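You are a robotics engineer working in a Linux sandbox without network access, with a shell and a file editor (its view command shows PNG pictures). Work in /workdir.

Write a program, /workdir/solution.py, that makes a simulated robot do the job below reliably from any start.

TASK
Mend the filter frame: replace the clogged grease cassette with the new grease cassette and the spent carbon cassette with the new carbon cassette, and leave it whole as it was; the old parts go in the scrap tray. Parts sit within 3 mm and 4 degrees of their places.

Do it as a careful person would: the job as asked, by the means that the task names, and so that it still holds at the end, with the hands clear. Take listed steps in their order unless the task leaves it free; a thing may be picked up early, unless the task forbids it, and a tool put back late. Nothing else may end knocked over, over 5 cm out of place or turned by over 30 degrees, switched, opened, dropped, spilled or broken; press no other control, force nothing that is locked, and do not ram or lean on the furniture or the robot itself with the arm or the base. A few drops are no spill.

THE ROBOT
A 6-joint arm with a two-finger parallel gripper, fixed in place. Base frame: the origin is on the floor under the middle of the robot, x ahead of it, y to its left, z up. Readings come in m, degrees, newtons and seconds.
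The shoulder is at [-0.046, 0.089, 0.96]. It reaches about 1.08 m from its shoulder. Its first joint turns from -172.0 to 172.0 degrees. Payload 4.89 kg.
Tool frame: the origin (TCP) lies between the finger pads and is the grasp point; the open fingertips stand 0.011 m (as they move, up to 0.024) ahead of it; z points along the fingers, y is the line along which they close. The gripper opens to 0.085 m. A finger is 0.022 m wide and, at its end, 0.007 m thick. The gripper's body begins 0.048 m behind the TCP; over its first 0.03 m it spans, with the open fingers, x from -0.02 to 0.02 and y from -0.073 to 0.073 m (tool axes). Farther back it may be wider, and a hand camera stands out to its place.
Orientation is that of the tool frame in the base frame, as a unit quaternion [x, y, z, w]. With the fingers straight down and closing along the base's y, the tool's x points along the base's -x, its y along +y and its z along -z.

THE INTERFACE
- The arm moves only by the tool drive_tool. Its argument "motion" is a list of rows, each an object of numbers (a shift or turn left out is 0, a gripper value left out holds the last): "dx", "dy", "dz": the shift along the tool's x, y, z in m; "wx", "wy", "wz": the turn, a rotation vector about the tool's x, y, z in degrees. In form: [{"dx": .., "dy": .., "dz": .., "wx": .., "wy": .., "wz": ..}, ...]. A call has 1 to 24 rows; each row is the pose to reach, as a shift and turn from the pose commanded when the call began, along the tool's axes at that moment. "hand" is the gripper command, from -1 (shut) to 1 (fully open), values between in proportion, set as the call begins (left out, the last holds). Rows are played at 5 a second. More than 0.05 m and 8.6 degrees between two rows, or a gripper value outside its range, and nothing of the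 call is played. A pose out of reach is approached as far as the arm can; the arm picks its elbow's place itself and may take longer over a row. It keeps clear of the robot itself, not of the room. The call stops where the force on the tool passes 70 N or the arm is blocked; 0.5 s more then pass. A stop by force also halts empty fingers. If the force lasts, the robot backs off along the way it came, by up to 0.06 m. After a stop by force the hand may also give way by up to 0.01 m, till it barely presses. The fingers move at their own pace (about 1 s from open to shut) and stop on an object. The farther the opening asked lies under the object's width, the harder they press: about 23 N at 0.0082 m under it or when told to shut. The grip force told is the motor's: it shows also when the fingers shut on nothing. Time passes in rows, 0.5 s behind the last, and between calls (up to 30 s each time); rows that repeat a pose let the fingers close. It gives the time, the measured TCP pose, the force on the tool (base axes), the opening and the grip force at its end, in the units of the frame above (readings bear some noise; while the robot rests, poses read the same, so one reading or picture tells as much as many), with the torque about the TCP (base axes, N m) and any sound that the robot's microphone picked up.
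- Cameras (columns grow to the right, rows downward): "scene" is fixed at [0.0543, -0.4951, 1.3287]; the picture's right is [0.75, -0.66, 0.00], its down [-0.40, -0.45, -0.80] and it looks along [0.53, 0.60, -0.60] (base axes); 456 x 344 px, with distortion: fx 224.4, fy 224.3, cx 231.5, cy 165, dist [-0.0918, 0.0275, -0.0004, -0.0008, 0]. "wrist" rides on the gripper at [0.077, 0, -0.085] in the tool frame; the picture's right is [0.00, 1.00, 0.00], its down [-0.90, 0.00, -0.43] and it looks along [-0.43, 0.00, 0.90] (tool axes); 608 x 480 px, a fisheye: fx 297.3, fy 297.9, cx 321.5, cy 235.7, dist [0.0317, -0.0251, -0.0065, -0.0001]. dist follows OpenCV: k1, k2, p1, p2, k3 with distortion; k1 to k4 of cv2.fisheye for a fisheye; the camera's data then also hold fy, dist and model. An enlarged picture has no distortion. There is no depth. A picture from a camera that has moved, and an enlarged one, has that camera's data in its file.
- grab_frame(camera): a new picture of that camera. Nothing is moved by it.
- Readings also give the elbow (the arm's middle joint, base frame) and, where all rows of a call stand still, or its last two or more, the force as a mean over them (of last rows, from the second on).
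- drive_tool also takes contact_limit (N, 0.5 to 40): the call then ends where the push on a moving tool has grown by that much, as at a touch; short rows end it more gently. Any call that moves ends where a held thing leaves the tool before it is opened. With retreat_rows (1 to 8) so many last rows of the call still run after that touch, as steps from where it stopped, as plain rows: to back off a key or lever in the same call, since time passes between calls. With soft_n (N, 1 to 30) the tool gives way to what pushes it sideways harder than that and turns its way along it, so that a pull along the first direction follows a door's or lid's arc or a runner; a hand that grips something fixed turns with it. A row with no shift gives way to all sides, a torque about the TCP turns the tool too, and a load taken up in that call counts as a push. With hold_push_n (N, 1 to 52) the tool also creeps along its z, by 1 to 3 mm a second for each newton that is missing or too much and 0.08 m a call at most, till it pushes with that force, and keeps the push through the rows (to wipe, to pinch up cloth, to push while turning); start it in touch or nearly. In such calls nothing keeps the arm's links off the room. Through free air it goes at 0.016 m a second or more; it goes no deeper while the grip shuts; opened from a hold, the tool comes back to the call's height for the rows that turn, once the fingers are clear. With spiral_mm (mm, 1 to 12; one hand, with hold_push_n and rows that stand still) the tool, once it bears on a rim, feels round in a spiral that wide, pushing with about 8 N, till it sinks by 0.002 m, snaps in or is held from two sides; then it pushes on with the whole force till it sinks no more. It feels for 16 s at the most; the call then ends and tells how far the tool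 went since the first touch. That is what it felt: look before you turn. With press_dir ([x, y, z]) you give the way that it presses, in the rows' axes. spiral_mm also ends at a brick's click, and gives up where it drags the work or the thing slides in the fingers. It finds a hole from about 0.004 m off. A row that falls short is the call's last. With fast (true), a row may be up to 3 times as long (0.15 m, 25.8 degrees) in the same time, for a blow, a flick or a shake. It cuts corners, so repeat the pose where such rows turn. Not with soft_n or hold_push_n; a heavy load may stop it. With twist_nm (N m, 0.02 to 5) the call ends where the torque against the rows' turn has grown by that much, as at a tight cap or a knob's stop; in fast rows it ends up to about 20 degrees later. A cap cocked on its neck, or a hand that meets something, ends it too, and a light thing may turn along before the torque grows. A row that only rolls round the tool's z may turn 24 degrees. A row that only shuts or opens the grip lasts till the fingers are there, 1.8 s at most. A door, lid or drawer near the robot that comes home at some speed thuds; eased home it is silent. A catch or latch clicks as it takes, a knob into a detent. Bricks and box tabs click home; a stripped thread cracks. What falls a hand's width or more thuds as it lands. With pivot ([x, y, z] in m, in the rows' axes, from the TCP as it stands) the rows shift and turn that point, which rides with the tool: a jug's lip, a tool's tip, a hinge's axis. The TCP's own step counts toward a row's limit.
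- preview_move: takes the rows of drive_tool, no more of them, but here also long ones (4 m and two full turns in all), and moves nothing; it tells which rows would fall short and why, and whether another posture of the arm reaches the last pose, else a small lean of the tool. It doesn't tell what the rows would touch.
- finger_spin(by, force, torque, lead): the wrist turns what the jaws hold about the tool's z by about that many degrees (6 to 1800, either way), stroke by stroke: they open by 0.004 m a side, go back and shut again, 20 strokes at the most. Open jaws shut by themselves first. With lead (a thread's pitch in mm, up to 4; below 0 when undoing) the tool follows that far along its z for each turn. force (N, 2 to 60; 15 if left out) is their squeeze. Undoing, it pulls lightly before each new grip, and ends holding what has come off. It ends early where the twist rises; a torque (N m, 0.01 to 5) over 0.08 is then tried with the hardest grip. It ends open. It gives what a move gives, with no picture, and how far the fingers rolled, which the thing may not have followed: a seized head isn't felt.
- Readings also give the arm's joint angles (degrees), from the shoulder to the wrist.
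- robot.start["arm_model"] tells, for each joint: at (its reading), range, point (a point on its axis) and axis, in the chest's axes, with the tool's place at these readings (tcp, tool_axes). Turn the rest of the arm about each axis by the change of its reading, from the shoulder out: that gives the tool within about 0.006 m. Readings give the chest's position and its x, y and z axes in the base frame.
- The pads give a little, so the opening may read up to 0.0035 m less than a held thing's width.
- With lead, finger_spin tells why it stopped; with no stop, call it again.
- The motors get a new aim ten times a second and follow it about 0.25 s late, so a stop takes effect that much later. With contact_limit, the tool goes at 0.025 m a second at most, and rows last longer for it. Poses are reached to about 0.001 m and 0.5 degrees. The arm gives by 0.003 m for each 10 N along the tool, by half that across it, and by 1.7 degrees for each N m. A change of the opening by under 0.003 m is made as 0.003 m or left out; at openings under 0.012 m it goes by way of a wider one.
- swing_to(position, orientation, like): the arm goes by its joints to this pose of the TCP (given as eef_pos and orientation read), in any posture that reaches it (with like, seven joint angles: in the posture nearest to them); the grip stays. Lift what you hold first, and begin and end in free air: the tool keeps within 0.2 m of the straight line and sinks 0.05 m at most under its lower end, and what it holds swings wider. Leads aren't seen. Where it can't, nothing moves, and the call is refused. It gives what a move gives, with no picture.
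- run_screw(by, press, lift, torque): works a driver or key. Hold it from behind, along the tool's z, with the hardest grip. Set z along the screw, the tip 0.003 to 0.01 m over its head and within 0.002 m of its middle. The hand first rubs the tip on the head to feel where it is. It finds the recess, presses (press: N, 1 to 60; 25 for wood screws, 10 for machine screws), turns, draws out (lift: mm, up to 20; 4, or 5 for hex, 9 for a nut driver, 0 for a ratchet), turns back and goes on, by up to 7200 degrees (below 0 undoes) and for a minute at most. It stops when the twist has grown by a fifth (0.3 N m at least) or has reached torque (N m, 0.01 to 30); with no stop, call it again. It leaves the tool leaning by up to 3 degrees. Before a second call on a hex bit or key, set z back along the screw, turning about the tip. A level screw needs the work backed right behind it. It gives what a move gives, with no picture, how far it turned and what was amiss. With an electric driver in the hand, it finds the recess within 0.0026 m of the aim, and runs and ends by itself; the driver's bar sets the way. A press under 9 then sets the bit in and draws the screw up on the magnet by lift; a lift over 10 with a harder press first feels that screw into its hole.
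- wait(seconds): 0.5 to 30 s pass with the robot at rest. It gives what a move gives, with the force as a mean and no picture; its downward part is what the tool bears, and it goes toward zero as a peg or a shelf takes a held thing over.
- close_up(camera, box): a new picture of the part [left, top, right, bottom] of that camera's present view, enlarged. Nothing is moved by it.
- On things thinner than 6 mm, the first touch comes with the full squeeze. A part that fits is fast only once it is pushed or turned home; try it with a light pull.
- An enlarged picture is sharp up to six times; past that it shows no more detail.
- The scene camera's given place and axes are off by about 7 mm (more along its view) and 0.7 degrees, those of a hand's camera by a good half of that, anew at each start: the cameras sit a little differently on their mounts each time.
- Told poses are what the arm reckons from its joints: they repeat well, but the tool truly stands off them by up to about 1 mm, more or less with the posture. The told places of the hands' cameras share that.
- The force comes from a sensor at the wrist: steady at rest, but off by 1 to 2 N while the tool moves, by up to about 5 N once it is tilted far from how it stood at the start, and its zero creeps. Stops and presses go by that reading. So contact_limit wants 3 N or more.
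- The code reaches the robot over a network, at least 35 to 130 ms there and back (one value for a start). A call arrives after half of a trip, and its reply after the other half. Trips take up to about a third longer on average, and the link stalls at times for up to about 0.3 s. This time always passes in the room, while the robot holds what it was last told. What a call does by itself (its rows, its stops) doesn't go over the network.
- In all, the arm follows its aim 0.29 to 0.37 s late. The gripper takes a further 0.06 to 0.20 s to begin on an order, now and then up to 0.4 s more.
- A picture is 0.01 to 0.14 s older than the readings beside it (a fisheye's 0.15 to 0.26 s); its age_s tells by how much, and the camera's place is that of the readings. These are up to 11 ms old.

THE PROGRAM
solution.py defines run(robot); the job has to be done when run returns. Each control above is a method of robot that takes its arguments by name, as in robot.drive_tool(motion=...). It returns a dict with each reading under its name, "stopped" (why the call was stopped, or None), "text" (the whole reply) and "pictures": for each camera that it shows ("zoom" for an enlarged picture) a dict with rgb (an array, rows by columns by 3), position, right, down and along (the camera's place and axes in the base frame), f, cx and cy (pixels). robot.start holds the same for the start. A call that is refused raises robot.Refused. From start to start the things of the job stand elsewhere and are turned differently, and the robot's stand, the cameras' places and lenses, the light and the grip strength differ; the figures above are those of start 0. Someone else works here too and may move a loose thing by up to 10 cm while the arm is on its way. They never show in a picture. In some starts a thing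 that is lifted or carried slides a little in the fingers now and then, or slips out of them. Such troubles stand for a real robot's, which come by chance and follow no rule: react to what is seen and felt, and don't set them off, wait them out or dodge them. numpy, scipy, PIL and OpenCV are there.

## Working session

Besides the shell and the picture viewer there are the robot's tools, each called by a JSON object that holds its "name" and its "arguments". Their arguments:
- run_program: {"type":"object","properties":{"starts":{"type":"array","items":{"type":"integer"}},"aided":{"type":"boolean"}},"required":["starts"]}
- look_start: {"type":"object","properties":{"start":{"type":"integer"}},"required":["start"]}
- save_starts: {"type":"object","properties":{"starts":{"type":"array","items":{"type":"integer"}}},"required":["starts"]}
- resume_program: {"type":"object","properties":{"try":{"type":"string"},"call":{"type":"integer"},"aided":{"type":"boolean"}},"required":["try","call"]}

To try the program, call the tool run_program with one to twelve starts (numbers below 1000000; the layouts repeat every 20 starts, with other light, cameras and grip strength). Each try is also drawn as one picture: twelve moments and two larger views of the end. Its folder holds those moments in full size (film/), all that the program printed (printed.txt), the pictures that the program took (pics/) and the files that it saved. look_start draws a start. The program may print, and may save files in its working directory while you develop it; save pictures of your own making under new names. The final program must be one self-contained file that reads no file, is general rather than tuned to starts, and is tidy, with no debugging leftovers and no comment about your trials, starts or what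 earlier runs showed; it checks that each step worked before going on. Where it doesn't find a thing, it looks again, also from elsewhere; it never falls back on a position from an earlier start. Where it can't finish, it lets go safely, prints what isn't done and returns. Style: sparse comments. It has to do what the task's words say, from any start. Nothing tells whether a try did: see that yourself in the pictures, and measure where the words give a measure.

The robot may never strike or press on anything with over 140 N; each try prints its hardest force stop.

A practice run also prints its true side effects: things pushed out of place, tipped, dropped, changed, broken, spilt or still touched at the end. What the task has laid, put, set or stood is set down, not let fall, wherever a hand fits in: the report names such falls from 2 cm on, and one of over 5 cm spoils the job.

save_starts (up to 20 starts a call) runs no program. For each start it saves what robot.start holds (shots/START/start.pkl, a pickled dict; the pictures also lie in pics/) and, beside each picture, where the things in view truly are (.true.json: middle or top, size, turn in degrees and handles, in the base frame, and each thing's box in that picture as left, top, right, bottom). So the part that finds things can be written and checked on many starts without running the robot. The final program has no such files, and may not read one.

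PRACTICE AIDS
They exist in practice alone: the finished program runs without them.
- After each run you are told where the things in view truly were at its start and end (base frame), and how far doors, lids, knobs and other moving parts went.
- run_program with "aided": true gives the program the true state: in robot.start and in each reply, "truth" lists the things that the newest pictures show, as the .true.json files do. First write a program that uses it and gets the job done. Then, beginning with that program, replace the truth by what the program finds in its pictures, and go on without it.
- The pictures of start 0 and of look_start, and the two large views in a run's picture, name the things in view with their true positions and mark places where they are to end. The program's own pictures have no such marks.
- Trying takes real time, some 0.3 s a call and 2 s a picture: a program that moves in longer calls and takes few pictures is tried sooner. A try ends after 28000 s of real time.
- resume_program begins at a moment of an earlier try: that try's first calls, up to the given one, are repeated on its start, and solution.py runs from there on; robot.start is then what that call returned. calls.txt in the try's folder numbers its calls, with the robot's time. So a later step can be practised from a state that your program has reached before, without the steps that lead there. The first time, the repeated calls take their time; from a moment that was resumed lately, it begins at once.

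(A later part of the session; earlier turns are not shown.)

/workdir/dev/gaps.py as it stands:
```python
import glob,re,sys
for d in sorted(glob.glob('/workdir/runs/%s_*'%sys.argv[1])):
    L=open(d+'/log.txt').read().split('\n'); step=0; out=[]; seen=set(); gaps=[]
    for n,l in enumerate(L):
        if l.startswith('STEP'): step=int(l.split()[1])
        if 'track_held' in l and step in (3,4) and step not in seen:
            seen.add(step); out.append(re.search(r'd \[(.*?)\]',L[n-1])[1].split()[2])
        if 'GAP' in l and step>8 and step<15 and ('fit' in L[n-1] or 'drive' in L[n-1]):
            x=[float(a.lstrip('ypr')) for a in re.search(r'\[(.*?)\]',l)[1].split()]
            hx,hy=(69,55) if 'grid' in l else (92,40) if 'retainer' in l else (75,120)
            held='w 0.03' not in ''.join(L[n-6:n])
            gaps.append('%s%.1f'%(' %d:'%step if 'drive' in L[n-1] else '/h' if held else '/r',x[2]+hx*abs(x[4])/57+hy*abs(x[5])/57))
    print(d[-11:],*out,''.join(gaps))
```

```bash
cd /workdir; sed -n 1,290p dev/job.py
```

```text
# ---------------------------------------------------------------- what lies where

NEAR = spread(4, 4, 3, 0.5, 0.5, 1.5)
SEATED = spread(1.5, 1.5, 1.5, 0.4, 0.4, 0.5)
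ASKEW = spread(5, 5, 6, 5, 5, 2.5)
IN_HAND = spread(3, 0.7, 5, 1, 4, 1)
CLEAR_FIT, FAINT_FIT = 0.43, 0.25
CELL, BOARD = 3 * MM, 12 * MM
STANDS = [(0.1, 0.2, 0.05, 0), (0.1, 0.28, 0.1, 35), (0.14, 0.45, 0.06, 0)]  # back, up, aside, yaw


class Thing:
    """A modelled thing and where it is believed to be. It moves with its host, the frame or the arm."""

    def __init__(self, name, shape, symmetric):
        self.name, self.shape, self.symmetric = name, shape, symmetric
        self.host = self.local = None

    @property
    def pose(self):
        return self.local if self.host is None else self.host.pose @ self.local

    def place(self, T, host=None):
        if self.symmetric and not isinstance(host, Arm) and abs(yaw_of(T)) > 90:
            T = T @ pose(yaw=180)
        self.host, self.local = host, T if host is None else inv(host.pose) @ T


class Part(Thing):
    """Seat in the frame and handle on the part are in mm. Depth is how far walls or clips stand over the seat,
    leeway how high a seated part may seem to lie, and lead the corner that goes in first."""

    def __init__(self, name, shape, symmetric, seat, handle, turns, depth, leeway, lead=(0, 0)):
        super().__init__(name, shape, symmetric)
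        self.seat, self.depth, self.leeway, self.lead = pose(np.array(seat) * MM), depth * MM, leeway * MM, np.r_[lead, 0]
        self.tugs = iter((36, 65, 80, 100, 120))
        self.grips = [pose(np.array(handle) * MM, turn) @ downward(np.array([lean / 4, 0, abs(lean) / 10]) * MM, 0, lean)
                      for lean in (0, 20, -20) for turn in turns]

    def way_in(self):
        """Poses in the frame that dip the leading corner in, ease it up to its walls and only then lower the rest."""
        corner = self.shape.corners[0] * self.lead
        tipped = pose(corner, 0, 1.7 * self.lead[0], -1.7 * self.lead[1]) @ pose(-corner)
        inside, aside = max(self.depth - 3 * MM, 0.5 * MM) * EZ, 0.8 * MM * self.lead
        steps = [pose((self.depth + 4.5 * MM) * EZ - aside) @ tipped]
        if self.lead.any():
            steps += [pose(inside - aside) @ tipped, pose(inside + aside) @ tipped, pose(inside + aside), pose(inside)]
        return [self.seat @ T for T in steps]


def grease(name, *looks):
    return Part(name, grease_shape(*looks), False, (0, 0, 4), (-70, 0, 43), (-90, 90), 17, 13, (-1, 1))


def carbon(name, *looks):
    return Part(name, carbon_shape(*looks), True, (10.5, 0, 9), (0, 0, 37), (0,), 11, 12, (1, 1))


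def grid(name, side):
    return Part(name, grid_shape(), True, (10.5, 65 * side, 17), (0, 0, 29), (0,), 3.5, 2.6, (1, -side))


def retainer(name, side):
    return Part(name, retainer_shape(), True, (0, 65 * side, 21.5), (0, 0, 44.5), (-90, 90), 8, 6)


class Bench:
    """The things of the job, kept up to date from pictures."""

    def __init__(self):
        self.frame = Thing('filter frame', frame_shape(), False)
        self.tray = Thing('scrap tray', tray_shape(), True)
        self.old_grease = grease('clogged grease cassette', 'yellow', YELLOW, RED, 0.03)
        self.new_grease = grease('new grease cassette', 'white', BRIGHT, DARK, 0.5)
        self.old_carbon = carbon('spent carbon cassette', 'grey', ANY, 0.7)
        self.new_carbon = carbon('new carbon cassette', 'black', BLACK, 0.1)
        self.grids = [grid('right grid', -1), grid('left grid', 1)]
        self.retainers = [retainer('right retainer', -1), retainer('left retainer', 1)]
        for part in (self.old_grease, self.old_carbon, *self.grids, *self.retainers):
            part.host, part.local = self.frame, part.seat
        self.things = [self.frame, self.tray, self.old_grease, self.new_grease, self.old_carbon, self.new_carbon,
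                       *self.grids, *self.retainers]
        self.slots = {self.old_carbon: -104 * MM, self.old_grease: 59 * MM}  # along the tray
        self.top = 0.75
        self.table, self.free, self.clutter = None, None, np.zeros((0, 3))

    def known(self, but=None):
        return [t for t in self.things if t is not but and t.local is not None and (t.host is None or t.host.pose is not None)]

    def bodies(self, but=None):
        return [(t.shape, t.pose) for t in self.known(but)]

    def match(self, views, thing, T, sigma):
        """Fits the thing, with what it carries, near a pose. The quality is nil for a wrong colour or for its twin."""
        others = [(t.shape, t.pose) for t in self.known(thing) if t.host is not thing]
        bodies = others + [(t.shape, T @ t.local) for t in self.things if t.host is thing]
        T, quality = fit(views, thing.shape, T, bodies, sigma)
        twin = any((shape.corners == thing.shape.corners).all() and np.linalg.norm(U[:3, 3] - T[:3, 3]) < 0.02
                   for shape, U in others)
        return T, quality * (not twin and min(colour_share(view, thing.shape, T, bodies) for view in views) >= 0.6)

    def track(self, view, thing, sigma, least):
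        T, quality = self.match([view], thing, thing.pose, sigma)
        if quality >= least:
            thing.place(T, thing.host)
        return quality >= least

    def track_held(self, view, part):
        for sigma in (IN_HAND, 2.5 * IN_HAND):
            T, quality = fit([view], part.shape, part.pose, self.bodies(part), sigma, view.tool)
            if quality >= FAINT_FIT:
                part.place(T, part.host)
                return True
        return False

    def sight(self, view, thing, least=CLEAR_FIT):
        """Whether the thing is where it is believed to be. Seated parts go by the frame, as does a frame that is hidden."""
        if thing is not self.frame and not self.seated(thing):
            return self.track(view, thing, NEAR, least)
        outline = Contour(view, self.frame.shape, self.frame.pose, self.bodies(self.frame), 1)
        return outline.weight[outline.crosswise].sum() < 40 or self.track(view, self.frame, SEATED, least)

    def search(self, views, thing, centre, radius):
        """Seeks the thing round a point: lying on the bench, the table or other things, and then leaning on them."""
        others = [(t.shape, t.pose) for t in self.known(thing) if t.host is not thing]
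        part = isinstance(thing, Part)
        planes = [(dz, 0, 0) for dz in ((0, -12, 10, 20, 5, 30, 40, -24) if part else (0, -12, 12))]
        mislaid = part and thing.local is not None
        if mislaid and radius < 0.3:
            planes += product((12, 28, 44), (16, 30), range(0, 360, 45))
        best, best_score = None, 0.0
        for k, (dz, tilt, toward) in enumerate(planes):
            base = pose((*centre, self.top + dz * MM), toward, tilt)
            guesses = sweep(views[k % 2], thing.shape, base, 0.07 if tilt else radius, others, 1 if tilt else 4)
            if mislaid and k == 0:
                guesses.append(self.frame.pose @ thing.seat)
            elif part and not mislaid:
                guesses = [T for T in guesses if not covered(T[:3, 3], self.frame.pose, self.frame.shape.corners[0])]
            sigmas = [NEAR] * (not tilt) + [ASKEW] * mislaid
            for T, flip, sigma in product(guesses, (0,) if thing.symmetric else (0, 180), sigmas):
                T, quality = self.match(views, thing, T @ pose(yaw=flip), sigma)
                if sigma is ASKEW and 0.2 < quality:
                    T, quality = self.match(views, thing, T, sigma)
                score = quality - 0.08 * (sigma is ASKEW)
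                if score > best_score + 0.02 and quality >= CLEAR_FIT - 0.05:
                    best, best_score = T, score
            if best_score > CLEAR_FIT + (0.12 if not tilt else 0):
                break
        if best is not None:
            thing.place(best)
            if part and self.in_seat(thing, best, thing.leeway):
                thing.host, thing.local = self.frame, thing.seat
        return best is not None

    def map_table(self, views, centre):
        """Notes the largest bare stretch of table round a point, and takes whatever juts into it for tall."""
        xs, ys = (c + np.arange(-0.4, 0.4, CELL) for c in centre)
        z = self.top - BOARD
        bare = cv2.morphologyEx(bare_table(views, xs, ys, z).astype(np.uint8), cv2.MORPH_OPEN, np.ones((25, 25)))
        labels = cv2.connectedComponents(bare)[1]
        self.free = bare * (labels == np.bincount(labels.ravel(), bare.ravel()).argmax())
        self.table = np.stack(np.broadcast_arrays(xs[:, None], ys[None], z), -1)
        if self.free.any():
            hull = cv2.fillConvexPoly(np.zeros_like(bare), cv2.convexHull(cv2.findNonZero(self.free)), 1)
            self.clutter = self.table[cv2.erode(hull, np.ones((21, 21))) > self.free][::7] + 0.1 * EZ

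    def free_spot(self, part, near, later):
        """A pose on bare table with room round the part, or None. The spots nearest to a point are kept for later parts."""
        free = self.free.copy()
        for other in self.known(part):
            free[covered(self.table, other.pose, other.shape.corners[0])] = 0
        for half in [p.shape.corners[0, :2] for p in (*later[::-1], part)]:
            spots = self.table[cv2.erode(free, np.ones(2 * ((half + 0.022) / CELL).astype(int) + 1), borderValue=0) > 0]
            spots = spots[np.abs(np.hypot(spots[:, 0], spots[:, 1]) - 0.65) < 0.25]
            if not len(spots):
                return self.free_spot(part, near, later[1:]) if later else None
            spot = pose(spots[np.linalg.norm(spots - near, axis=1).argmin()])
            free[covered(self.table, spot, half + CELL)] = 0
        return spot

    def seated(self, thing):
        return thing.host is self.frame and thing.local is thing.seat

    def in_seat(self, part, T, leeway):
        """Whether no corner of the part at this pose is beside its seat, or higher over it than the leeway."""
        T = inv(self.frame.pose @ part.seat) @ T
        if part.symmetric and abs(yaw_of(T)) > 90:
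            T = T @ pose(yaw=180)
        off = apply(T, part.shape.corners) - part.shape.corners
        return np.abs(off).max() < 0.02 and np.abs(off[:, :2]).max() < 5 * MM and off[:, 2].max() < leeway

    def rides_up(self, view, part):
        """Whether the part is clearly seen to rest on an edge of its seat; once it is in, the walls blur its outline."""
        self.sight(view, self.frame)
        T, quality = self.match([view], part, part.pose, ASKEW)
        if quality >= CLEAR_FIT and not self.in_seat(part, T, part.leeway + 3 * MM * (part.host is self.frame)):
            part.place(T, part.host)
            return True
        return False


def covered(points, T, half):
    """Which points lie over or under the rectangle about the pose."""
    local = apply(inv(pose(T[:3, 3], yaw_of(T))), points)
    return (np.abs(local[..., 0]) < half[0]) & (np.abs(local[..., 1]) < half[1])


# ---------------------------------------------------------------- the job

class Job:
    def __init__(self, robot):
        self.arm, self.bench = Arm(robot), Bench()
        self.frame, self.tray = self.bench.frame, self.bench.tray
        self.held = self.origin = None

    def travel(self, goal, **options):
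        """Goes to the goal, or as far above it as it takes to pass over everything known."""
        start = self.arm.aim
        if self.held:
            local, corners = self.held.local, self.held.shape.corners
            half = corners[0, :2] + 0.008
        else:
            local, corners, half = pose(0.03 * EZ), np.zeros((1, 3)), (0.1, 0.08)
        pivot = local[:3, 3]
        solid = np.vstack([self.bench.clutter] + [apply(T, shape.points) for shape, T in self.bench.bodies(self.held)])
        height = 0.0
        for T in [start] + line(start, goal, 0.015, pivot):
            hang = apply(T, pivot)[2] - apply(T @ local, corners)[:, 2].min()
            height = max(height, solid[covered(solid, T @ local, half), 2].max(initial=self.bench.top + 0.028) + 0.022 + hang)
        ends = [raised(T, max(0.0, height - apply(T, pivot)[2])) for T in (start, goal)]
        if not self.arm.move(*ends, pivot=pivot, **options):
            raise Setback('met something on the way')

    def carry(self, goal):
        self.travel(goal @ inv(self.held.local))

    def look(self):
        view = self.arm.look()
        if self.held and not self.bench.track_held(view, self.held):
            raise Setback("isn't seen in the fingers")
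        return view

    def outlook(self, place, back, up, aside=0.0, yaw=0.0):
        eye = np.array([place[0] - back, place[1]])
        eye *= np.clip(np.linalg.norm(eye), 0.42, 0.76) / np.linalg.norm(eye)
        return downward((eye[0], eye[1] + aside, self.bench.top + up), yaw)

    def hunt(self, things, places, stands=STANDS):
        """Looks at the places from one pair of outlooks after another until all the things are found."""
        for (back, up, aside, yaw), place in product(stands, places):
            views = []
            for side in (-1, 1):
                self.travel(self.outlook(place, back, up, side * aside, -side * yaw), hand=OPEN)
                views.append(self.look())
            things = [t for t in things if not self.bench.search(views, t, place, up)]
            if not things:
                return
        raise Unfinished("can't find the " + ' or the '.join(t.name for t in things))

    def approach(self, thing, viewpoint, **options):
        """Goes to a viewpoint that depends on where the thing is, until the picture from there agrees."""
        goal, least = viewpoint(), CLEAR_FIT
        for _ in range(5):
            self.travel(goal, **options)
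            if self.bench.sight(self.look(), thing, least):
                last, goal = goal, viewpoint()
                if (np.abs(untwist(inv(last) @ goal)) < spread(12, 12, 12, 5, 5, 5)).all():
                    return
            elif self.held:
                raise Setback(f'is not over the {thing.name}')
            else:
                self.hunt([self.frame if self.bench.seated(thing) else thing], [thing.pose[:2, 3]])
                goal, least = viewpoint(), FAINT_FIT
        raise Unfinished(f"can't get a steady view of the {thing.name}")

    def survey(self):
        """Finds the frame, and uses it to learn how the camera sits on its mount."""
        bench, frame = self.bench, self.frame
        self.hunt([frame], [(0.7, 0.25), (0.7, -0.15), (0.6, 0.6)], STANDS[::-1])
        views = []
        for yaw, lean, back, up in ((0, 20, 0.01, 0.14), (80, 0, 0.03, 0.14), (0, -20, 0.08, 0.13), (-80, 0, 0.03, 0.14)):
            level = pose(frame.pose[:3, 3], yaw_of(frame.pose) + yaw)
            self.travel(level @ downward((-back, 0, up), 0, lean), hand=OPEN)
            views.append(self.look())
            if not bench.track(views[-1], frame, spread(5, 5, 7, 0.6, 0.6, 1), CLEAR_FIT):
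                raise Setback('is no longer where it was seen')
        for sigma in (spread(4, 4, 6, 0.6, 0.6, 1), spread(1, 1, 1, 0.3, 0.3, 0.3)):
            frame.place(calibrate(views, [bench.match([view], frame, frame.pose, sigma)[0] for view in views]))
```

```bash
cd /workdir; sed -n 290,540p dev/job.py; cat dev/spy.py dev/summ.py
```

```text
            frame.place(calibrate(views, [bench.match([view], frame, frame.pose, sigma)[0] for view in views]))
        bench.top = frame.pose[2, 3]

    def find_loose(self):
        x, y = self.frame.pose[:2, 3]
        self.hunt([self.tray, self.bench.new_grease, self.bench.new_carbon], [(x, y), (x, y + 0.3), (x, y - 0.3)], STANDS[::-1])
        self.hunt([self.bench.new_grease], [self.bench.new_grease.pose[:2, 3]])  # which way round it lies shows only close by

    def find_parking(self):
        """Maps the table beyond the bench's end, on the side away from the tray."""
        y = self.frame.pose[1, 3] + 0.62 * np.sign(self.frame.pose[1, 3] - self.tray.pose[1, 3])
        for xs, up in (((0.42, 0.52), 0.4), ((0.5, 0.58), 0.3)):
            views = []
            for x in xs:
                self.travel(downward((x, y, self.bench.top + up), 0, 8), hand=OPEN)
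                views.append(self.look())
            self.bench.map_table(views, (0.58, y))
            if self.bench.free.sum() * CELL ** 2 > 0.13:
                return
        raise Unfinished("can't find room to lay the grids and retainers")

    def best_grip(self, part, goal):
        """The straightest grip that the arm can reach both where the part lies and where it is to go."""
        for grip in part.grips:
            tools = [raised(T @ grip, 0.085) for T in (part.pose, goal)]
            if all(abs(yaw_of(T)) < 110 and self.arm.reaches(T) for T in tools):
                return grip
        raise Unfinished(f'the {part.name} is out of reach')

    def fetch(self, part, goal):
        arm = self.arm
        grip = None

        def hover():
            nonlocal grip
            grip = self.best_grip(part, goal)
            return backed(part.pose @ grip, 0.085)

        self.approach(part, hover, hand=AJAR)
        grasp = part.pose @ grip
        clipped = part in self.bench.retainers and self.bench.in_seat(part, part.pose, 0.015)
        if not (arm.move(backed(grasp, 0.045)) and arm.move(grasp, step=0.006, contact_limit=6)):
            early = np.linalg.norm(arm.pose[:3, 3] - grasp[:3, 3])
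            if early > 9 * MM:
                raise Setback('was touched before the fingers were round its handle')
            grasp = backed(grasp, early + 2 * MM)
            arm.move(grasp)
        unloaded = arm.force[2]
        arm.grip(SHUT)
        if not 0.007 < arm.width < 0.016:
            raise Setback("wasn't caught by its handle")
        self.held, self.origin = part, part.pose
        part.place(part.pose, arm)
        if clipped:  # a slow pull would lift the light frame along; a short tug leaves it behind
            arm.play([raised(grasp, dz * MM) for dz in (next(part.tugs, 140), 16, 16, 16)], fast=True)
        else:
            arm.move(raised(grasp, 16 * MM), step=0.004)
        if arm.force[2] < unloaded - 5:
            arm.move(raised(grasp, -2 * MM), step=0.003)
            raise Setback("won't come free")
        arm.move(raised(grasp, 0.035), step=0.008)

    def ease(self):
        for _ in range(6):
            if self.arm.force[2] > 4:
                self.arm.move(raised(self.arm.aim, 0.25 * MM * self.arm.force[2]))

    def release(self, host=None):
        arm, part = self.arm, self.held
        self.ease()
        part.place(part.pose, host)
        self.held = None
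        arm.grip(AJAR)
        arm.move(raised(arm.aim, 0.03), raised(arm.aim, 0.085), step=0.015)

    def lower(self, goal):
        """Lowers the held part until it rests. Returns whether that is at the goal."""
        tool = goal @ inv(self.held.local)
        if self.arm.move(raised(tool, 0.018), step=0.008, contact_limit=5):
            self.arm.move(raised(tool, -0.02), step=0.003, contact_limit=4)
        return bool(self.arm.stopped) and self.held.pose[2, 3] < goal[2, 3] + 0.014

    def corner(self, part, far):
        """Where the way between the seat and a far place bends: beside the frame, and still over the bench."""
        v = np.clip(apply(inv(self.frame.pose), far[:3, 3])[1], -0.5, 0.5)
        seat = self.frame.pose @ part.seat
        return pose((seat[0, 3], self.frame.pose[1, 3] + v, seat[2, 3]), yaw_of(seat))

    def set_down(self, goal):
        """Carries the held part to the goal and lowers it. Returns whether it rests there."""
        self.carry(goal)
        self.look()
        return self.lower(goal)

    def park(self, part):
        near = self.corner(part, pose(self.bench.table.mean((0, 1))))
        covers = self.bench.retainers + self.bench.grids
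        spot = self.bench.free_spot(part, near[:3, 3], covers[covers.index(part) + 1:])
        if spot is None:
            raise Unfinished(f'there is no room to lay the {part.name}')
        self.fetch(part, spot)
        self.carry(near)
        if not self.set_down(spot):
            self.bench.free[covered(self.bench.table, spot, part.shape.corners[0] / 2)] = 0
            raise Setback("didn't come to rest on the table")
        self.release()

    def watch(self, thing):
        self.approach(thing, lambda: self.outlook(thing.pose[:2, 3], 0.14, 0.28), hand=OPEN)

    def in_tray(self, part):
        """Looks whether the part lies flat in the tray."""
        self.watch(self.tray)
        self.approach(part, lambda: self.arm.aim)
        corners = apply(inv(self.tray.pose) @ part.pose, part.shape.corners)
        return (np.abs(corners[:, :2]) < self.tray.shape.corners[0, :2] + 3 * MM).all() and corners[:, 2].max() < 0.036

    def scrap(self, part):
        tray = self.tray
        self.watch(tray)
        slot = tray.pose @ pose((self.bench.slots[part], 8 * MM * np.sign(self.frame.pose[1, 3] - tray.pose[1, 3]), 4 * MM))
        self.fetch(part, slot)
        if not self.set_down(slot):
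            raise Setback("didn't come to rest on the tray's floor")
        self.release()
        if not self.in_tray(part):
            raise Setback("doesn't lie in the tray")

    def insert(self, part, push):
        """Brings the held part into its seat and presses it down. Returns whether it got to the bottom."""
        arm, frame, way = self.arm, self.frame, part.way_in()

        def tool(T):
            return frame.pose @ T @ inv(part.local)

        self.approach(frame, lambda: tool(way[0]))
        arm.heard = ''
        if arm.move(tool(way[0]), step=0.006, contact_limit=5) and arm.move(*map(tool, way), step=0.002, contact_limit=8):
            arm.move(tool(raised(part.seat, -(3 + 0.4 * push) * MM)), step=0.002, contact_limit=push)
        return self.bench.in_seat(part, part.pose, 3 * MM)

    def is_fast(self):
        """Whether the held retainer was heard to snap in, or else resists a light pull."""
        arm = self.arm
        if arm.snapped():
            return True
        self.ease()
        rest, force = arm.aim, arm.force[2]
        arm.move(raised(rest, 4 * MM), step=0.001)
        resists = arm.force[2] < min(force, 0) - 3.5
        arm.move(rest)
        return resists

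    def lay_in(self, part):
        self.bring(part)
        for _ in range(4):
            if self.insert(part, 8) and not self.bench.rides_up(self.arm.look(), part):
                self.release(self.frame)
                if self.bench.rides_up(self.look(), part):
                    raise Setback("doesn't sit in its seat")
                part.local = part.seat
                return
            self.arm.move(raised(self.arm.aim, 0.025), step=0.005)
        raise Setback("won't go into its seat")

    def clip_in(self, part):
        self.bring(part)
        for push in (24, 28, 32, 36):
            self.insert(part, push)
            if self.is_fast():
                self.release(self.frame)
                part.local = part.seat
                if 'pop' in self.arm.heard and not self.arm.snapped():
                    raise Setback('sprang out of its clips')
                return
            self.arm.move(raised(self.arm.aim, 0.025), step=0.005)
        raise Setback("won't snap into its clips")

    def bring(self, part):
        frame = self.frame
        grip = self.best_grip(part, frame.pose @ part.seat)
        self.approach(frame, lambda: raised(frame.pose @ part.seat @ grip, 0.1), hand=AJAR)
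        self.fetch(part, frame.pose @ part.seat)
        self.carry(self.corner(part, part.pose))

    def recheck(self, part):
        if part in self.bench.slots:
            if not self.in_tray(part):
                self.scrap(part)
        else:
            self.hunt([part], [part.pose[:2, 3]])
            if not self.bench.seated(part):
                self.clip_in(part)

    def let_go(self):
        """Puts whatever is still in the fingers back where it lay, and lifts the open hand clear."""
        arm, part = self.arm, self.held
        if part and arm.width > 0.005:
            with suppress(Setback):
                if np.linalg.norm(part.pose[:2, 3] - self.origin[:2, 3]) > 5 * MM:
                    self.carry(self.origin)
                arm.move(raised(arm.aim, self.origin[2, 3] - 0.03 - part.pose[2, 3]), step=0.004, contact_limit=4)
                self.ease()
        if part:
            part.place(part.pose)
        self.held = None
        arm.grip(AJAR)
        arm.move(raised(arm.aim, max(0.0, self.bench.top + 0.18 - arm.aim[2, 3])), step=0.015)

    def persist(self, thing, step, *args):
        for _ in range(8):
            try:
                return step(*args)
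            except Setback as setback:
                trouble = f'the {thing.name} {setback}'
                print(trouble)
                self.let_go()
                if isinstance(thing, Part):
                    self.hunt([thing], [thing.pose[:2, 3]])
        raise Unfinished(trouble)

    def steps(self):
        bench = self.bench
        return ([('find the', self.frame, self.survey), ('find the new cassettes and the', self.tray, self.find_loose),
                 ('find room beside the', self.frame, self.find_parking)] +
                [('take off the', part, self.park, part) for part in bench.retainers + bench.grids] +
                [('scrap the', part, self.scrap, part) for part in bench.slots] +
                [('lay in the', part, self.lay_in, part) for part in [bench.new_grease, bench.new_carbon] + bench.grids[::-1]] +
                [('clip in the', part, self.clip_in, part) for part in bench.retainers[::-1]] +
                [('check the', part, self.recheck, part) for part in [*bench.retainers, *bench.slots]])


def run(robot):
    job = Job(robot)
    steps = job.steps()
    try:
        while steps:
            job.persist(*steps[0][1:])
            steps.pop(0)
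        print('The filter frame is mended.')
    except (Unfinished, robot.Refused) as reason:
        print(f'Stopped: {reason}. Not done: ' + ', '.join(f'{verb} {thing.name}' for verb, thing, *_ in steps))
    job.let_go()


# ================= development only
import pickle as _pickle, time as _time, traceback as _tb
_log = None
_st = dict(n=0, pic=0, truth=None, job=None, t=0, depth=0)
def _f(T):
    if T is None: return 'None'
    e = Rotation.from_matrix(T[:3, :3]).as_euler('ZYX', degrees=True)
    return '[%.1f %.1f %.1f y%.2f p%.2f r%.2f]' % (*(T[:3, 3] * 1000), *e)
def _L(*a):
    print('  ' * _st['depth'] + ' '.join(str(x) for x in a), file=_log, flush=True)
class _Spy:
    def __init__(s, r): s.r = r; s.start = r.start; s.Refused = r.Refused
    def __getattr__(s, k):
        def call(**kw):
            _st['n'] += 1
            rep = getattr(s.r, k)(**kw)
            if k == 'drive_tool':
                _st['t'] = rep['t']
                _L('#%d drive' % _st['n'], len(kw['motion']), {a: b for a, b in kw.items() if a != 'motion'} or '', 't', rep['t'], rep['eef_pos'], 'F', rep['force'], 'T', rep['wrist_torque'], 'w', rep['width'], rep['gripper_force'], rep.get('heard', ''), (rep['stopped'] or '')[:150])
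            if k == 'grab_frame':
                _st['truth'] = rep.get('truth')
            if k == 'preview_move' and 'short' in rep['text']: _L('preview', rep['text'][:160])
            return rep
        return call
_look = Arm.look
def _look2(s):
    v = _look(s); _st['pic'] += 1
    job = _st['job']
    _pickle.dump(dict(pic=v.pic, p=v.tool[:3, 3], R=v.tool[:3, :3], w=s.width, truth=_st['truth'], mount=s.mount.copy(), top=job.bench.top,
                      things={t.name: (t.pose, getattr(t.host, 'name', 'arm' if t.host else None)) for t in job.bench.known()}), open('v%03d.pkl' % _st['pic'], 'wb'))
    _L('#%d picture v%03d' % (_st['n'], _st['pic']), _f(v.tool))
    return v
Arm.look = _look2
def _true(thing):
    key = {'grid': 'backing grid', 'retainer': 'wire retainer'}.get(thing.name.split()[-1], thing.name)
    c = [t for t in _st['truth'] or [] if t['name'] == key]
    if not c or thing.local is None: return ''
    t = min(c, key=lambda t: np.linalg.norm(np.array(t['centre'][:2]) - thing.pose[:2, 3]))
    return 'TRUE %s y%s tilt %s z%s' % (t['centre'][:2], wrap(t['yaw'] + 90), t['tilt'], t['foot_top_z'][0])
_fit = fit
def fit(views, shape, T, others, sigma, anchor=None):
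    U, q = _fit(views, shape, T, others, sigma, anchor)
    _st['q'] = q
    if not _st.get('quiet'): _L('fit', shape.colour, 'q %.2f' % q, 'd', (untwist(inv(T) @ U) / spread(1, 1, 1, 1, 1, 1)).round(1), _f(U))
    return U, q
_match = Bench.match
def _match2(s, view, thing, T, sigma):
    U, q = _match(s, view, thing, T, sigma)
    if _st.get('quiet'):
        if _st['q'] > 0.33: _L('cand', 'q %.2f/%.2f' % (q, _st['q']), _f(U))
    elif q != _st['q']: _L('REJECTED colour/twin')
    return U, q
Bench.match = _match2
def _wrap(cls, name):
    f = getattr(cls, name)
    def g(s, *a, **k):
        things = [x for x in a if isinstance(x, Thing)]
        brief = name in ('track', 'track_held', 'in_seat')
        if not brief: _L('>', name, *[t.name for t in things])
        t0 = _time.process_time(); _st['depth'] += not brief
        if name == 'search': _st['quiet'] = True
        try:
            r = f(s, *a, **k)
        except Exception as e:
            _L('!!', type(e).__name__, e); raise
        finally:
            _st['depth'] -= not brief
            if name == 'search': _st['quiet'] = False
        if name == 'in_seat' and np.linalg.norm(a[1][:3, 3] - s.frame.pose[:3, 3]) < 0.12: _L('GAP', things[0].name, r, _f(inv(s.frame.pose @ things[0].seat) @ a[1]))
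        if name in ('track', 'track_held', 'search'): _L(name, things[0].name, r, _f(things[0].pose) if things[0].local is not None else '', _true(things[0]), '%.1fs' % (_time.process_time() - t0))
        return r
    setattr(cls, name, g)
for _n in ('track', 'track_held', 'search', 'in_seat'): _wrap(Bench, _n)
for _n in ('hunt', 'survey', 'find_parking', 'fetch', 'release', 'park', 'scrap', 'lay_in', 'clip_in', 'insert', 'is_fast', 'let_go', 'recheck'):
    if hasattr(Job, _n): _wrap(Job, _n)
_init = Job.__init__
def _init2(s, robot):
    _st['job'] = s; _init(s, robot)
Job.__init__ = _init2
_persist = Job.persist
def _persist2(s, *a):
    b = s.bench
    _st['step'] = _st.get('step', -1) + 1
    _L('STEP', _st['step'], 'call', _st['n'])
    _pickle.dump(dict(call=_st['n'], step=_st['step'], pic=_st['pic'], aim=s.arm.aim, mount=s.arm.mount, top=b.top, table=None if b.table is None else (b.table[:, 0, 0], b.table[0, :, 1], b.table[0, 0, 2]), free=b.free, clutter=b.clutter,
        things={t.name: (getattr(t.host, 'name', None), 'seat' if t.local is getattr(t, 'seat', 0) else t.local) for t in b.things}), open('state%02d.pkl' % _st['step'], 'wb'))
    return _persist(s, *a)
Job.persist = _persist2
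_steps = Job.steps
_RESUME = None
def _steps2(s):
    steps = _steps(s)
    if _RESUME:
        import base64, zlib
        d = _pickle.loads(zlib.decompress(base64.b64decode(_RESUME))); b = s.bench
        by = {t.name: t for t in b.things}
        for t in b.things:
            h, l = d['things'][t.name]; t.host = by.get(h); t.local = t.seat if isinstance(l, str) else l
        b.top, b.free, b.clutter = d['top'], d['free'], d['clutter']
        if d['table']: b.table = np.stack(np.broadcast_arrays(d['table'][0][:, None], d['table'][1][None], d['table'][2]), -1)
        s.arm.aim = d['aim']; s.arm.mount[:] = d['mount']
        _st.update(n=d['call'], step=d['step'] - 1, pic=d['pic'])
        steps = steps[d['step']:]
    return steps[:_ONLY]
_ONLY = None
Job.steps = _steps2
_run = run
def run(robot):
    global _log
    _log = open('log.txt', 'w'); t0 = _time.time()
    try:
        _run(_Spy(robot))
    except Exception:
        _L(_tb.format_exc()); raise
    _L('END real %.0f s cpu %.0f s' % (_time.time() - t0, _time.process_time()))
import sys,re,glob,collections
for d in sorted(glob.glob(f'/workdir/runs/{sys.argv[1]}*')):
    L=open(d+'/log.txt').read().split('\n'); q=collections.defaultdict(list); ev=[]; last=None; step=0; fmax=0
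    for n,l in enumerate(L):
        l=l.strip()
        if l.startswith('STEP'): step=l.split()[1]
        m=re.match(r'fit (\w+) q ([\d.]+)',l)
        if m: last=float(m[2])
        m=re.match(r'(track_held|track) (.*) (True|False) \[',l)
        if m:
            k=('H:' if m[1]=='track_held' else '')+''.join(w[0:2] for w in m[2].replace('left ','').replace('right ','').split()[:2])
            if m[3]=='True': q[k].append(last)
            else: ev.append(f'{step}:L{n+1} lost {m[1]} {m[2]} {last}')
        m=re.match(r'search (.*) False',l)
        if m: ev.append(f'{step}:L{n+1} NOTFOUND {m[1]}')
        if l.startswith('!!') and not L[n-1].strip().startswith('!!'): ev.append(f'{step}:L{n+1} {l[3:]}')
        if l.startswith('> insert'): ev.append('I'+step)
        if 'Traceback' in l: ev.append('TRACEBACK')
        m=re.search(r' F \[(.*?)\]',l)
        if m: fmax=max(fmax,sum(float(x)**2 for x in m[1].split(','))**.5)
        if ' thud' in l: ev.append(f'{step}:L{n+1} thud')
    print(d.split('/')[-1], L[-2][:40], 'Fmax %.0f'%fmax, ' '.join(f'{k}={min(v):.2f}' for k,v in q.items()))
    print('   ', '; '.join(ev).replace(' cassette',''))
```

```bash
cd /workdir; python3 dev/summ.py 028; python3 dev/gaps.py 028; ls runs | tail -20
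```

```text
028_start42 END real 1190 s cpu 109 s Fmax 3 fifr=0.68 H:re=0.55 re=0.63 gr=0.64 H:gr=0.57 sctr=0.66 H:spca=0.59 spca=0.60 H:clgr=0.58 clgr=0.54 negr=0.78 H:negr=0.75 neca=0.64 H:neca=0.64
    4:L123 thud; 4:L124 Setback slipped out of the fingers; 5:L177 Setback slipped out of the fingers; 6:L272 Setback slipped out of the fingers; 6:L356 Setback slipped out of the fingers; 7:L478 Setback slipped out of the fingers; I9; 9:L585 Setback slipped out of the fingers; 9:L625 Setback slipped out of the fingers; I9; I10; 10:L707 Setback slipped out of the fingers; I10; 10:L747 Setback slipped out of the fingers; I10; I11; I12; 12:L868 Setback slipped out of the fingers; I12; 12:L910 Setback slipped out of the fingers; I12; I13; 13:L987 Setback slipped out of the fingers; I13; 13:L1057 Setback slipped out of the fingers; I13; 14:L1126 thud; 14:L1127 Setback slipped out of the fingers; I14
028_start43 END real 1433 s cpu 181 s Fmax 2 fifr=0.71 re=0.64 H:re=0.55 gr=0.61 H:gr=0.56 sctr=0.63 H:spca=0.58 spca=0.57 H:clgr=0.58 clgr=0.53 negr=0.70 H:negr=0.74 neca=0.62 H:neca=0.52
    3:L98 thud; 3:L99 Setback slipped out of the fingers; 3:L142 thud; 3:L143 Setback slipped out of the fingers; 3:L196 thud; 3:L197 Setback slipped out of the fingers; 5:L275 Setback slipped out of the fingers; 5:L308 Setback slipped out of the fingers; 6:L368 Setback slipped out of the fingers; 6:L403 Setback slipped out of the fingers; 8:L543 Setback slipped out of the fingers; 8:L581 Setback slipped out of the fingers; I9; 9:L670 Setback slipped out of the fingers; 9:L702 Setback slipped out of the fingers; I9; I10; 10:L775 Setback slipped out of the fingers; I10; I10; 11:L854 Setback slipped out of the fingers; 11:L936 Setback slipped out of the fingers; 11:L1027 Setback slipped out of the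 fingers; I11; 12:L1151 Setback slipped out of the fingers; I12; I13; 14:L1263 thud; 14:L1264 Setback slipped out of the fingers; I14
028_start45 END real 1101 s cpu 152 s Fmax 3 fifr=0.61 H:re=0.48 re=0.56 H:gr=0.56 sctr=0.59 H:spca=0.61 spca=0.63 H:clgr=0.62 clgr=0.55 negr=0.67 H:negr=0.66 neca=0.60 H:neca=0.56 gr=0.48
    3:L110 Setback slipped out of the fingers; 3:L173 Setback slipped out of the fingers; I9; 10:L428 Setback wasn't caught by its handle; I10; I11; 11:L506 Setback slipped out of the fingers; I11; I12; 12:L599 Setback slipped out of the fingers; I12; 13:L720 Setback slipped out of the fingers; I13; I14; 14:L813 Setback slipped out of the fingers; I14
028_start47 END real 1043 s cpu 121 s Fmax 4 fifr=0.62 re=0.61 H:re=0.58 H:gr=0.60 gr=0.53 sctr=0.65 H:spca=0.68 spca=0.61 H:clgr=0.58 clgr=0.57 negr=0.73 H:negr=0.76 neca=0.69 H:neca=0.65
    3:L113 Setback slipped out of the fingers; 6:L210 Setback slipped out of the fingers; 6:L239 Setback slipped out of the fingers; I9; 9:L390 Setback slipped out of the fingers; 9:L424 Setback slipped out of the fingers; I9; I10; I11; I12; 13:L627 thud; 13:L628 Setback slipped out of the fingers; I13; I14; 14:L698 Setback slipped out of the fingers; I14; 14:L746 Setback slipped out of the fingers; I14
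028_start48 END real 1361 s cpu 88 s Fmax 24 fifr=0.61 H:re=0.58 re=0.62 H:gr=0.42 gr=0.44 sctr=0.53 H:spca=0.56 spca=0.65 H:clgr=0.72 clgr=0.63 negr=0.76 H:negr=0.76 neca=0.71 H:neca=0.60
    4:L128 thud; 4:L129 Setback slipped out of the fingers; 6:L202 Setback slipped out of the fingers; 8:L316 Setback slipped out of the fingers; I9; 9:L398 Setback slipped out of the fingers; I9; I10; 10:L485 Setback slipped out of the fingers; I10; I11; I11; I11; I11; 11:L603 Setback slipped out of the fingers; 11:L636 Setback slipped out of the fingers; I11; I11; I11; I11; 11:L718 Setback won't go into its seat; I11; I11; I11; I11; 11:L802 Setback won't go into its seat; I11; I12; 12:L879 Setback slipped out of the fingers; 12:L931 Setback slipped out of the fingers; I12; 13:L1041 Setback wasn't caught by its handle; I13; 13:L1093 Setback slipped out of the fingers; I13; 13:L1139 Setback slipped out of the fingers; I13; I14
028_start56 END real 1144 s cpu 247 s Fmax 2 fifr=0.67 H:re=0.53 re=0.61 H:gr=0.59 sctr=0.60 H:spca=0.54 spca=0.53 clgr=0.52 H:clgr=0.58 negr=0.66 H:negr=0.70 neca=0.63 H:neca=0.52 gr=0.61
    4:L126 thud; 4:L127 Setback slipped out of the fingers; 4:L188 Setback slipped out of the fingers; 8:L344 Setback slipped out of the fingers; 8:L394 Setback slipped out of the fingers; I9; 9:L494 Setback slipped out of the fingers; 9:L548 Setback slipped out of the fingers; I9; I10; I11; I12; I13; I14
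028_start57 END real 1124 s cpu 105 s Fmax 7 fifr=0.65 H:re=0.52 gr=0.50 H:gr=0.56 sctr=0.64 H:spca=0.61 spca=0.54 H:clgr=0.58 clgr=0.56 negr=0.75 H:negr=0.72 neca=0.69 H:neca=0.69 re=0.66
    4:L131 Setback won't come free; 5:L199 Setback slipped out of the fingers; 5:L222 Setback was touched before the fingers were round its handle; 6:L273 Setback slipped out of the fingers; 8:L382 Setback slipped out of the fingers; 9:L450 Setback slipped out of the fingers; I9; I10; 10:L532 Setback slipped out of the fingers; I10; 10:L572 Setback slipped out of the fingers; I10; I11; 11:L653 Setback slipped out of the fingers; I11; 11:L695 Setback slipped out of the fingers; I11; I12; 12:L773 Setback slipped out of the fingers; I12; 12:L856 Setback slipped out of the fingers; I12; I13; I14
028_start58 END real 1265 s cpu 119 s Fmax 2 fifr=0.72 re=0.62 H:re=0.58 gr=0.57 H:gr=0.63 sctr=0.67 H:spca=0.64 spca=0.56 H:clgr=0.63 clgr=0.63 negr=0.80 H:negr=0.78 neca=0.69 H:neca=0.66
    3:L98 Setback slipped out of the fingers; 3:L126 Setback slipped out of the fingers; 5:L222 Setback slipped out of the fingers; 7:L310 Setback slipped out of the fingers; 7:L354 Setback slipped out of the fingers; I9; 9:L463 Setback slipped out of the fingers; I9; 9:L510 Setback slipped out of the fingers; I9; 10:L581 Setback slipped out of the fingers; I10; I11; 11:L658 Setback slipped out of the fingers; I11; 11:L723 Setback slipped out of the fingers; I11; I12; I13; 13:L857 Setback slipped out of the fingers; 13:L898 Setback slipped out of the fingers; I13; I14; 14:L979 Setback slipped out of the fingers; I14; 14:L1041 Setback slipped out of the fingers; I14
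028_start42 -5.2 -5.  9:0.6/h0.1/r-0.2 10:0.0/h7.9 11:0.4/h0.4/r4.4 12:0.5/h1.9/r4.0 13:-1.3 14:-1.7
028_start43 0.7 -0.5  9:1.4/h0.8/r-0.1 10:5.4 10:0.5/h6.3/r0.3 11:0.6/h0.8/r3.5 12:0.1/h0.9/r3.6 13:-1.6 14:-2.6
028_start45 -0.3 -2.3  9:0.4/h0.2/r-0.2 10:0.8/r6.4 11:1.3/h0.8/r3.7 12:0.5/h0.6/r4.3 13:2.0 14:-0.0
028_start47 0.1 -0.9  9:0.5/h0.1/r-0.3 10:0.5/r7.3 11:-0.0/h0.2/r4.6 12:0.5/h1.8/r3.6 13:0.2 14:-1.1
028_start48 -0.6 1.5  9:0.9/h0.9/r-0.0 10:0.6/r6.8 11:4.3 11:4.2 11:4.6 11:5.9 11:4.7 11:5.4 11:10.4 11:5.6 11:4.5 11:10.4 11:10.7 11:7.1 11:0.2/h1.0/r0.3 12:-0.6/h0.1/r1.4 13:-0.0 14:-0.3
028_start56 -1. 0.5  9:0.7/h0.3/r-0.4 10:0.2/r6.7 11:0.1/h0.5/r1.7 12:0.6/h0.5/r4.0 13:0.0 14:0.2
028_start57 -0.2 -1.3  9:-0.0/h0.2/r-0.4 10:0.1/h6.2 11:0.6/h0.5/r2.6 12:0.4/h1.2/r3.5 13:0.4 14:0.1
028_start58 0.6 0.1  9:0.2/h0.7/r-0.2 10:0.2/r7.2 11:0.3/h0.6/r0.1 12:0.7/h0.7/r-0.1 13:-0.6 14:0.1
025_start22
025_start33
025_start34
025_start35
025_start36
025_start38
025_start39
025_start40
025_start41
025_start49
026_start36
027_start36
028_start42
028_start43
028_start45
028_start47
028_start48
028_start56
028_start57
028_start58
```

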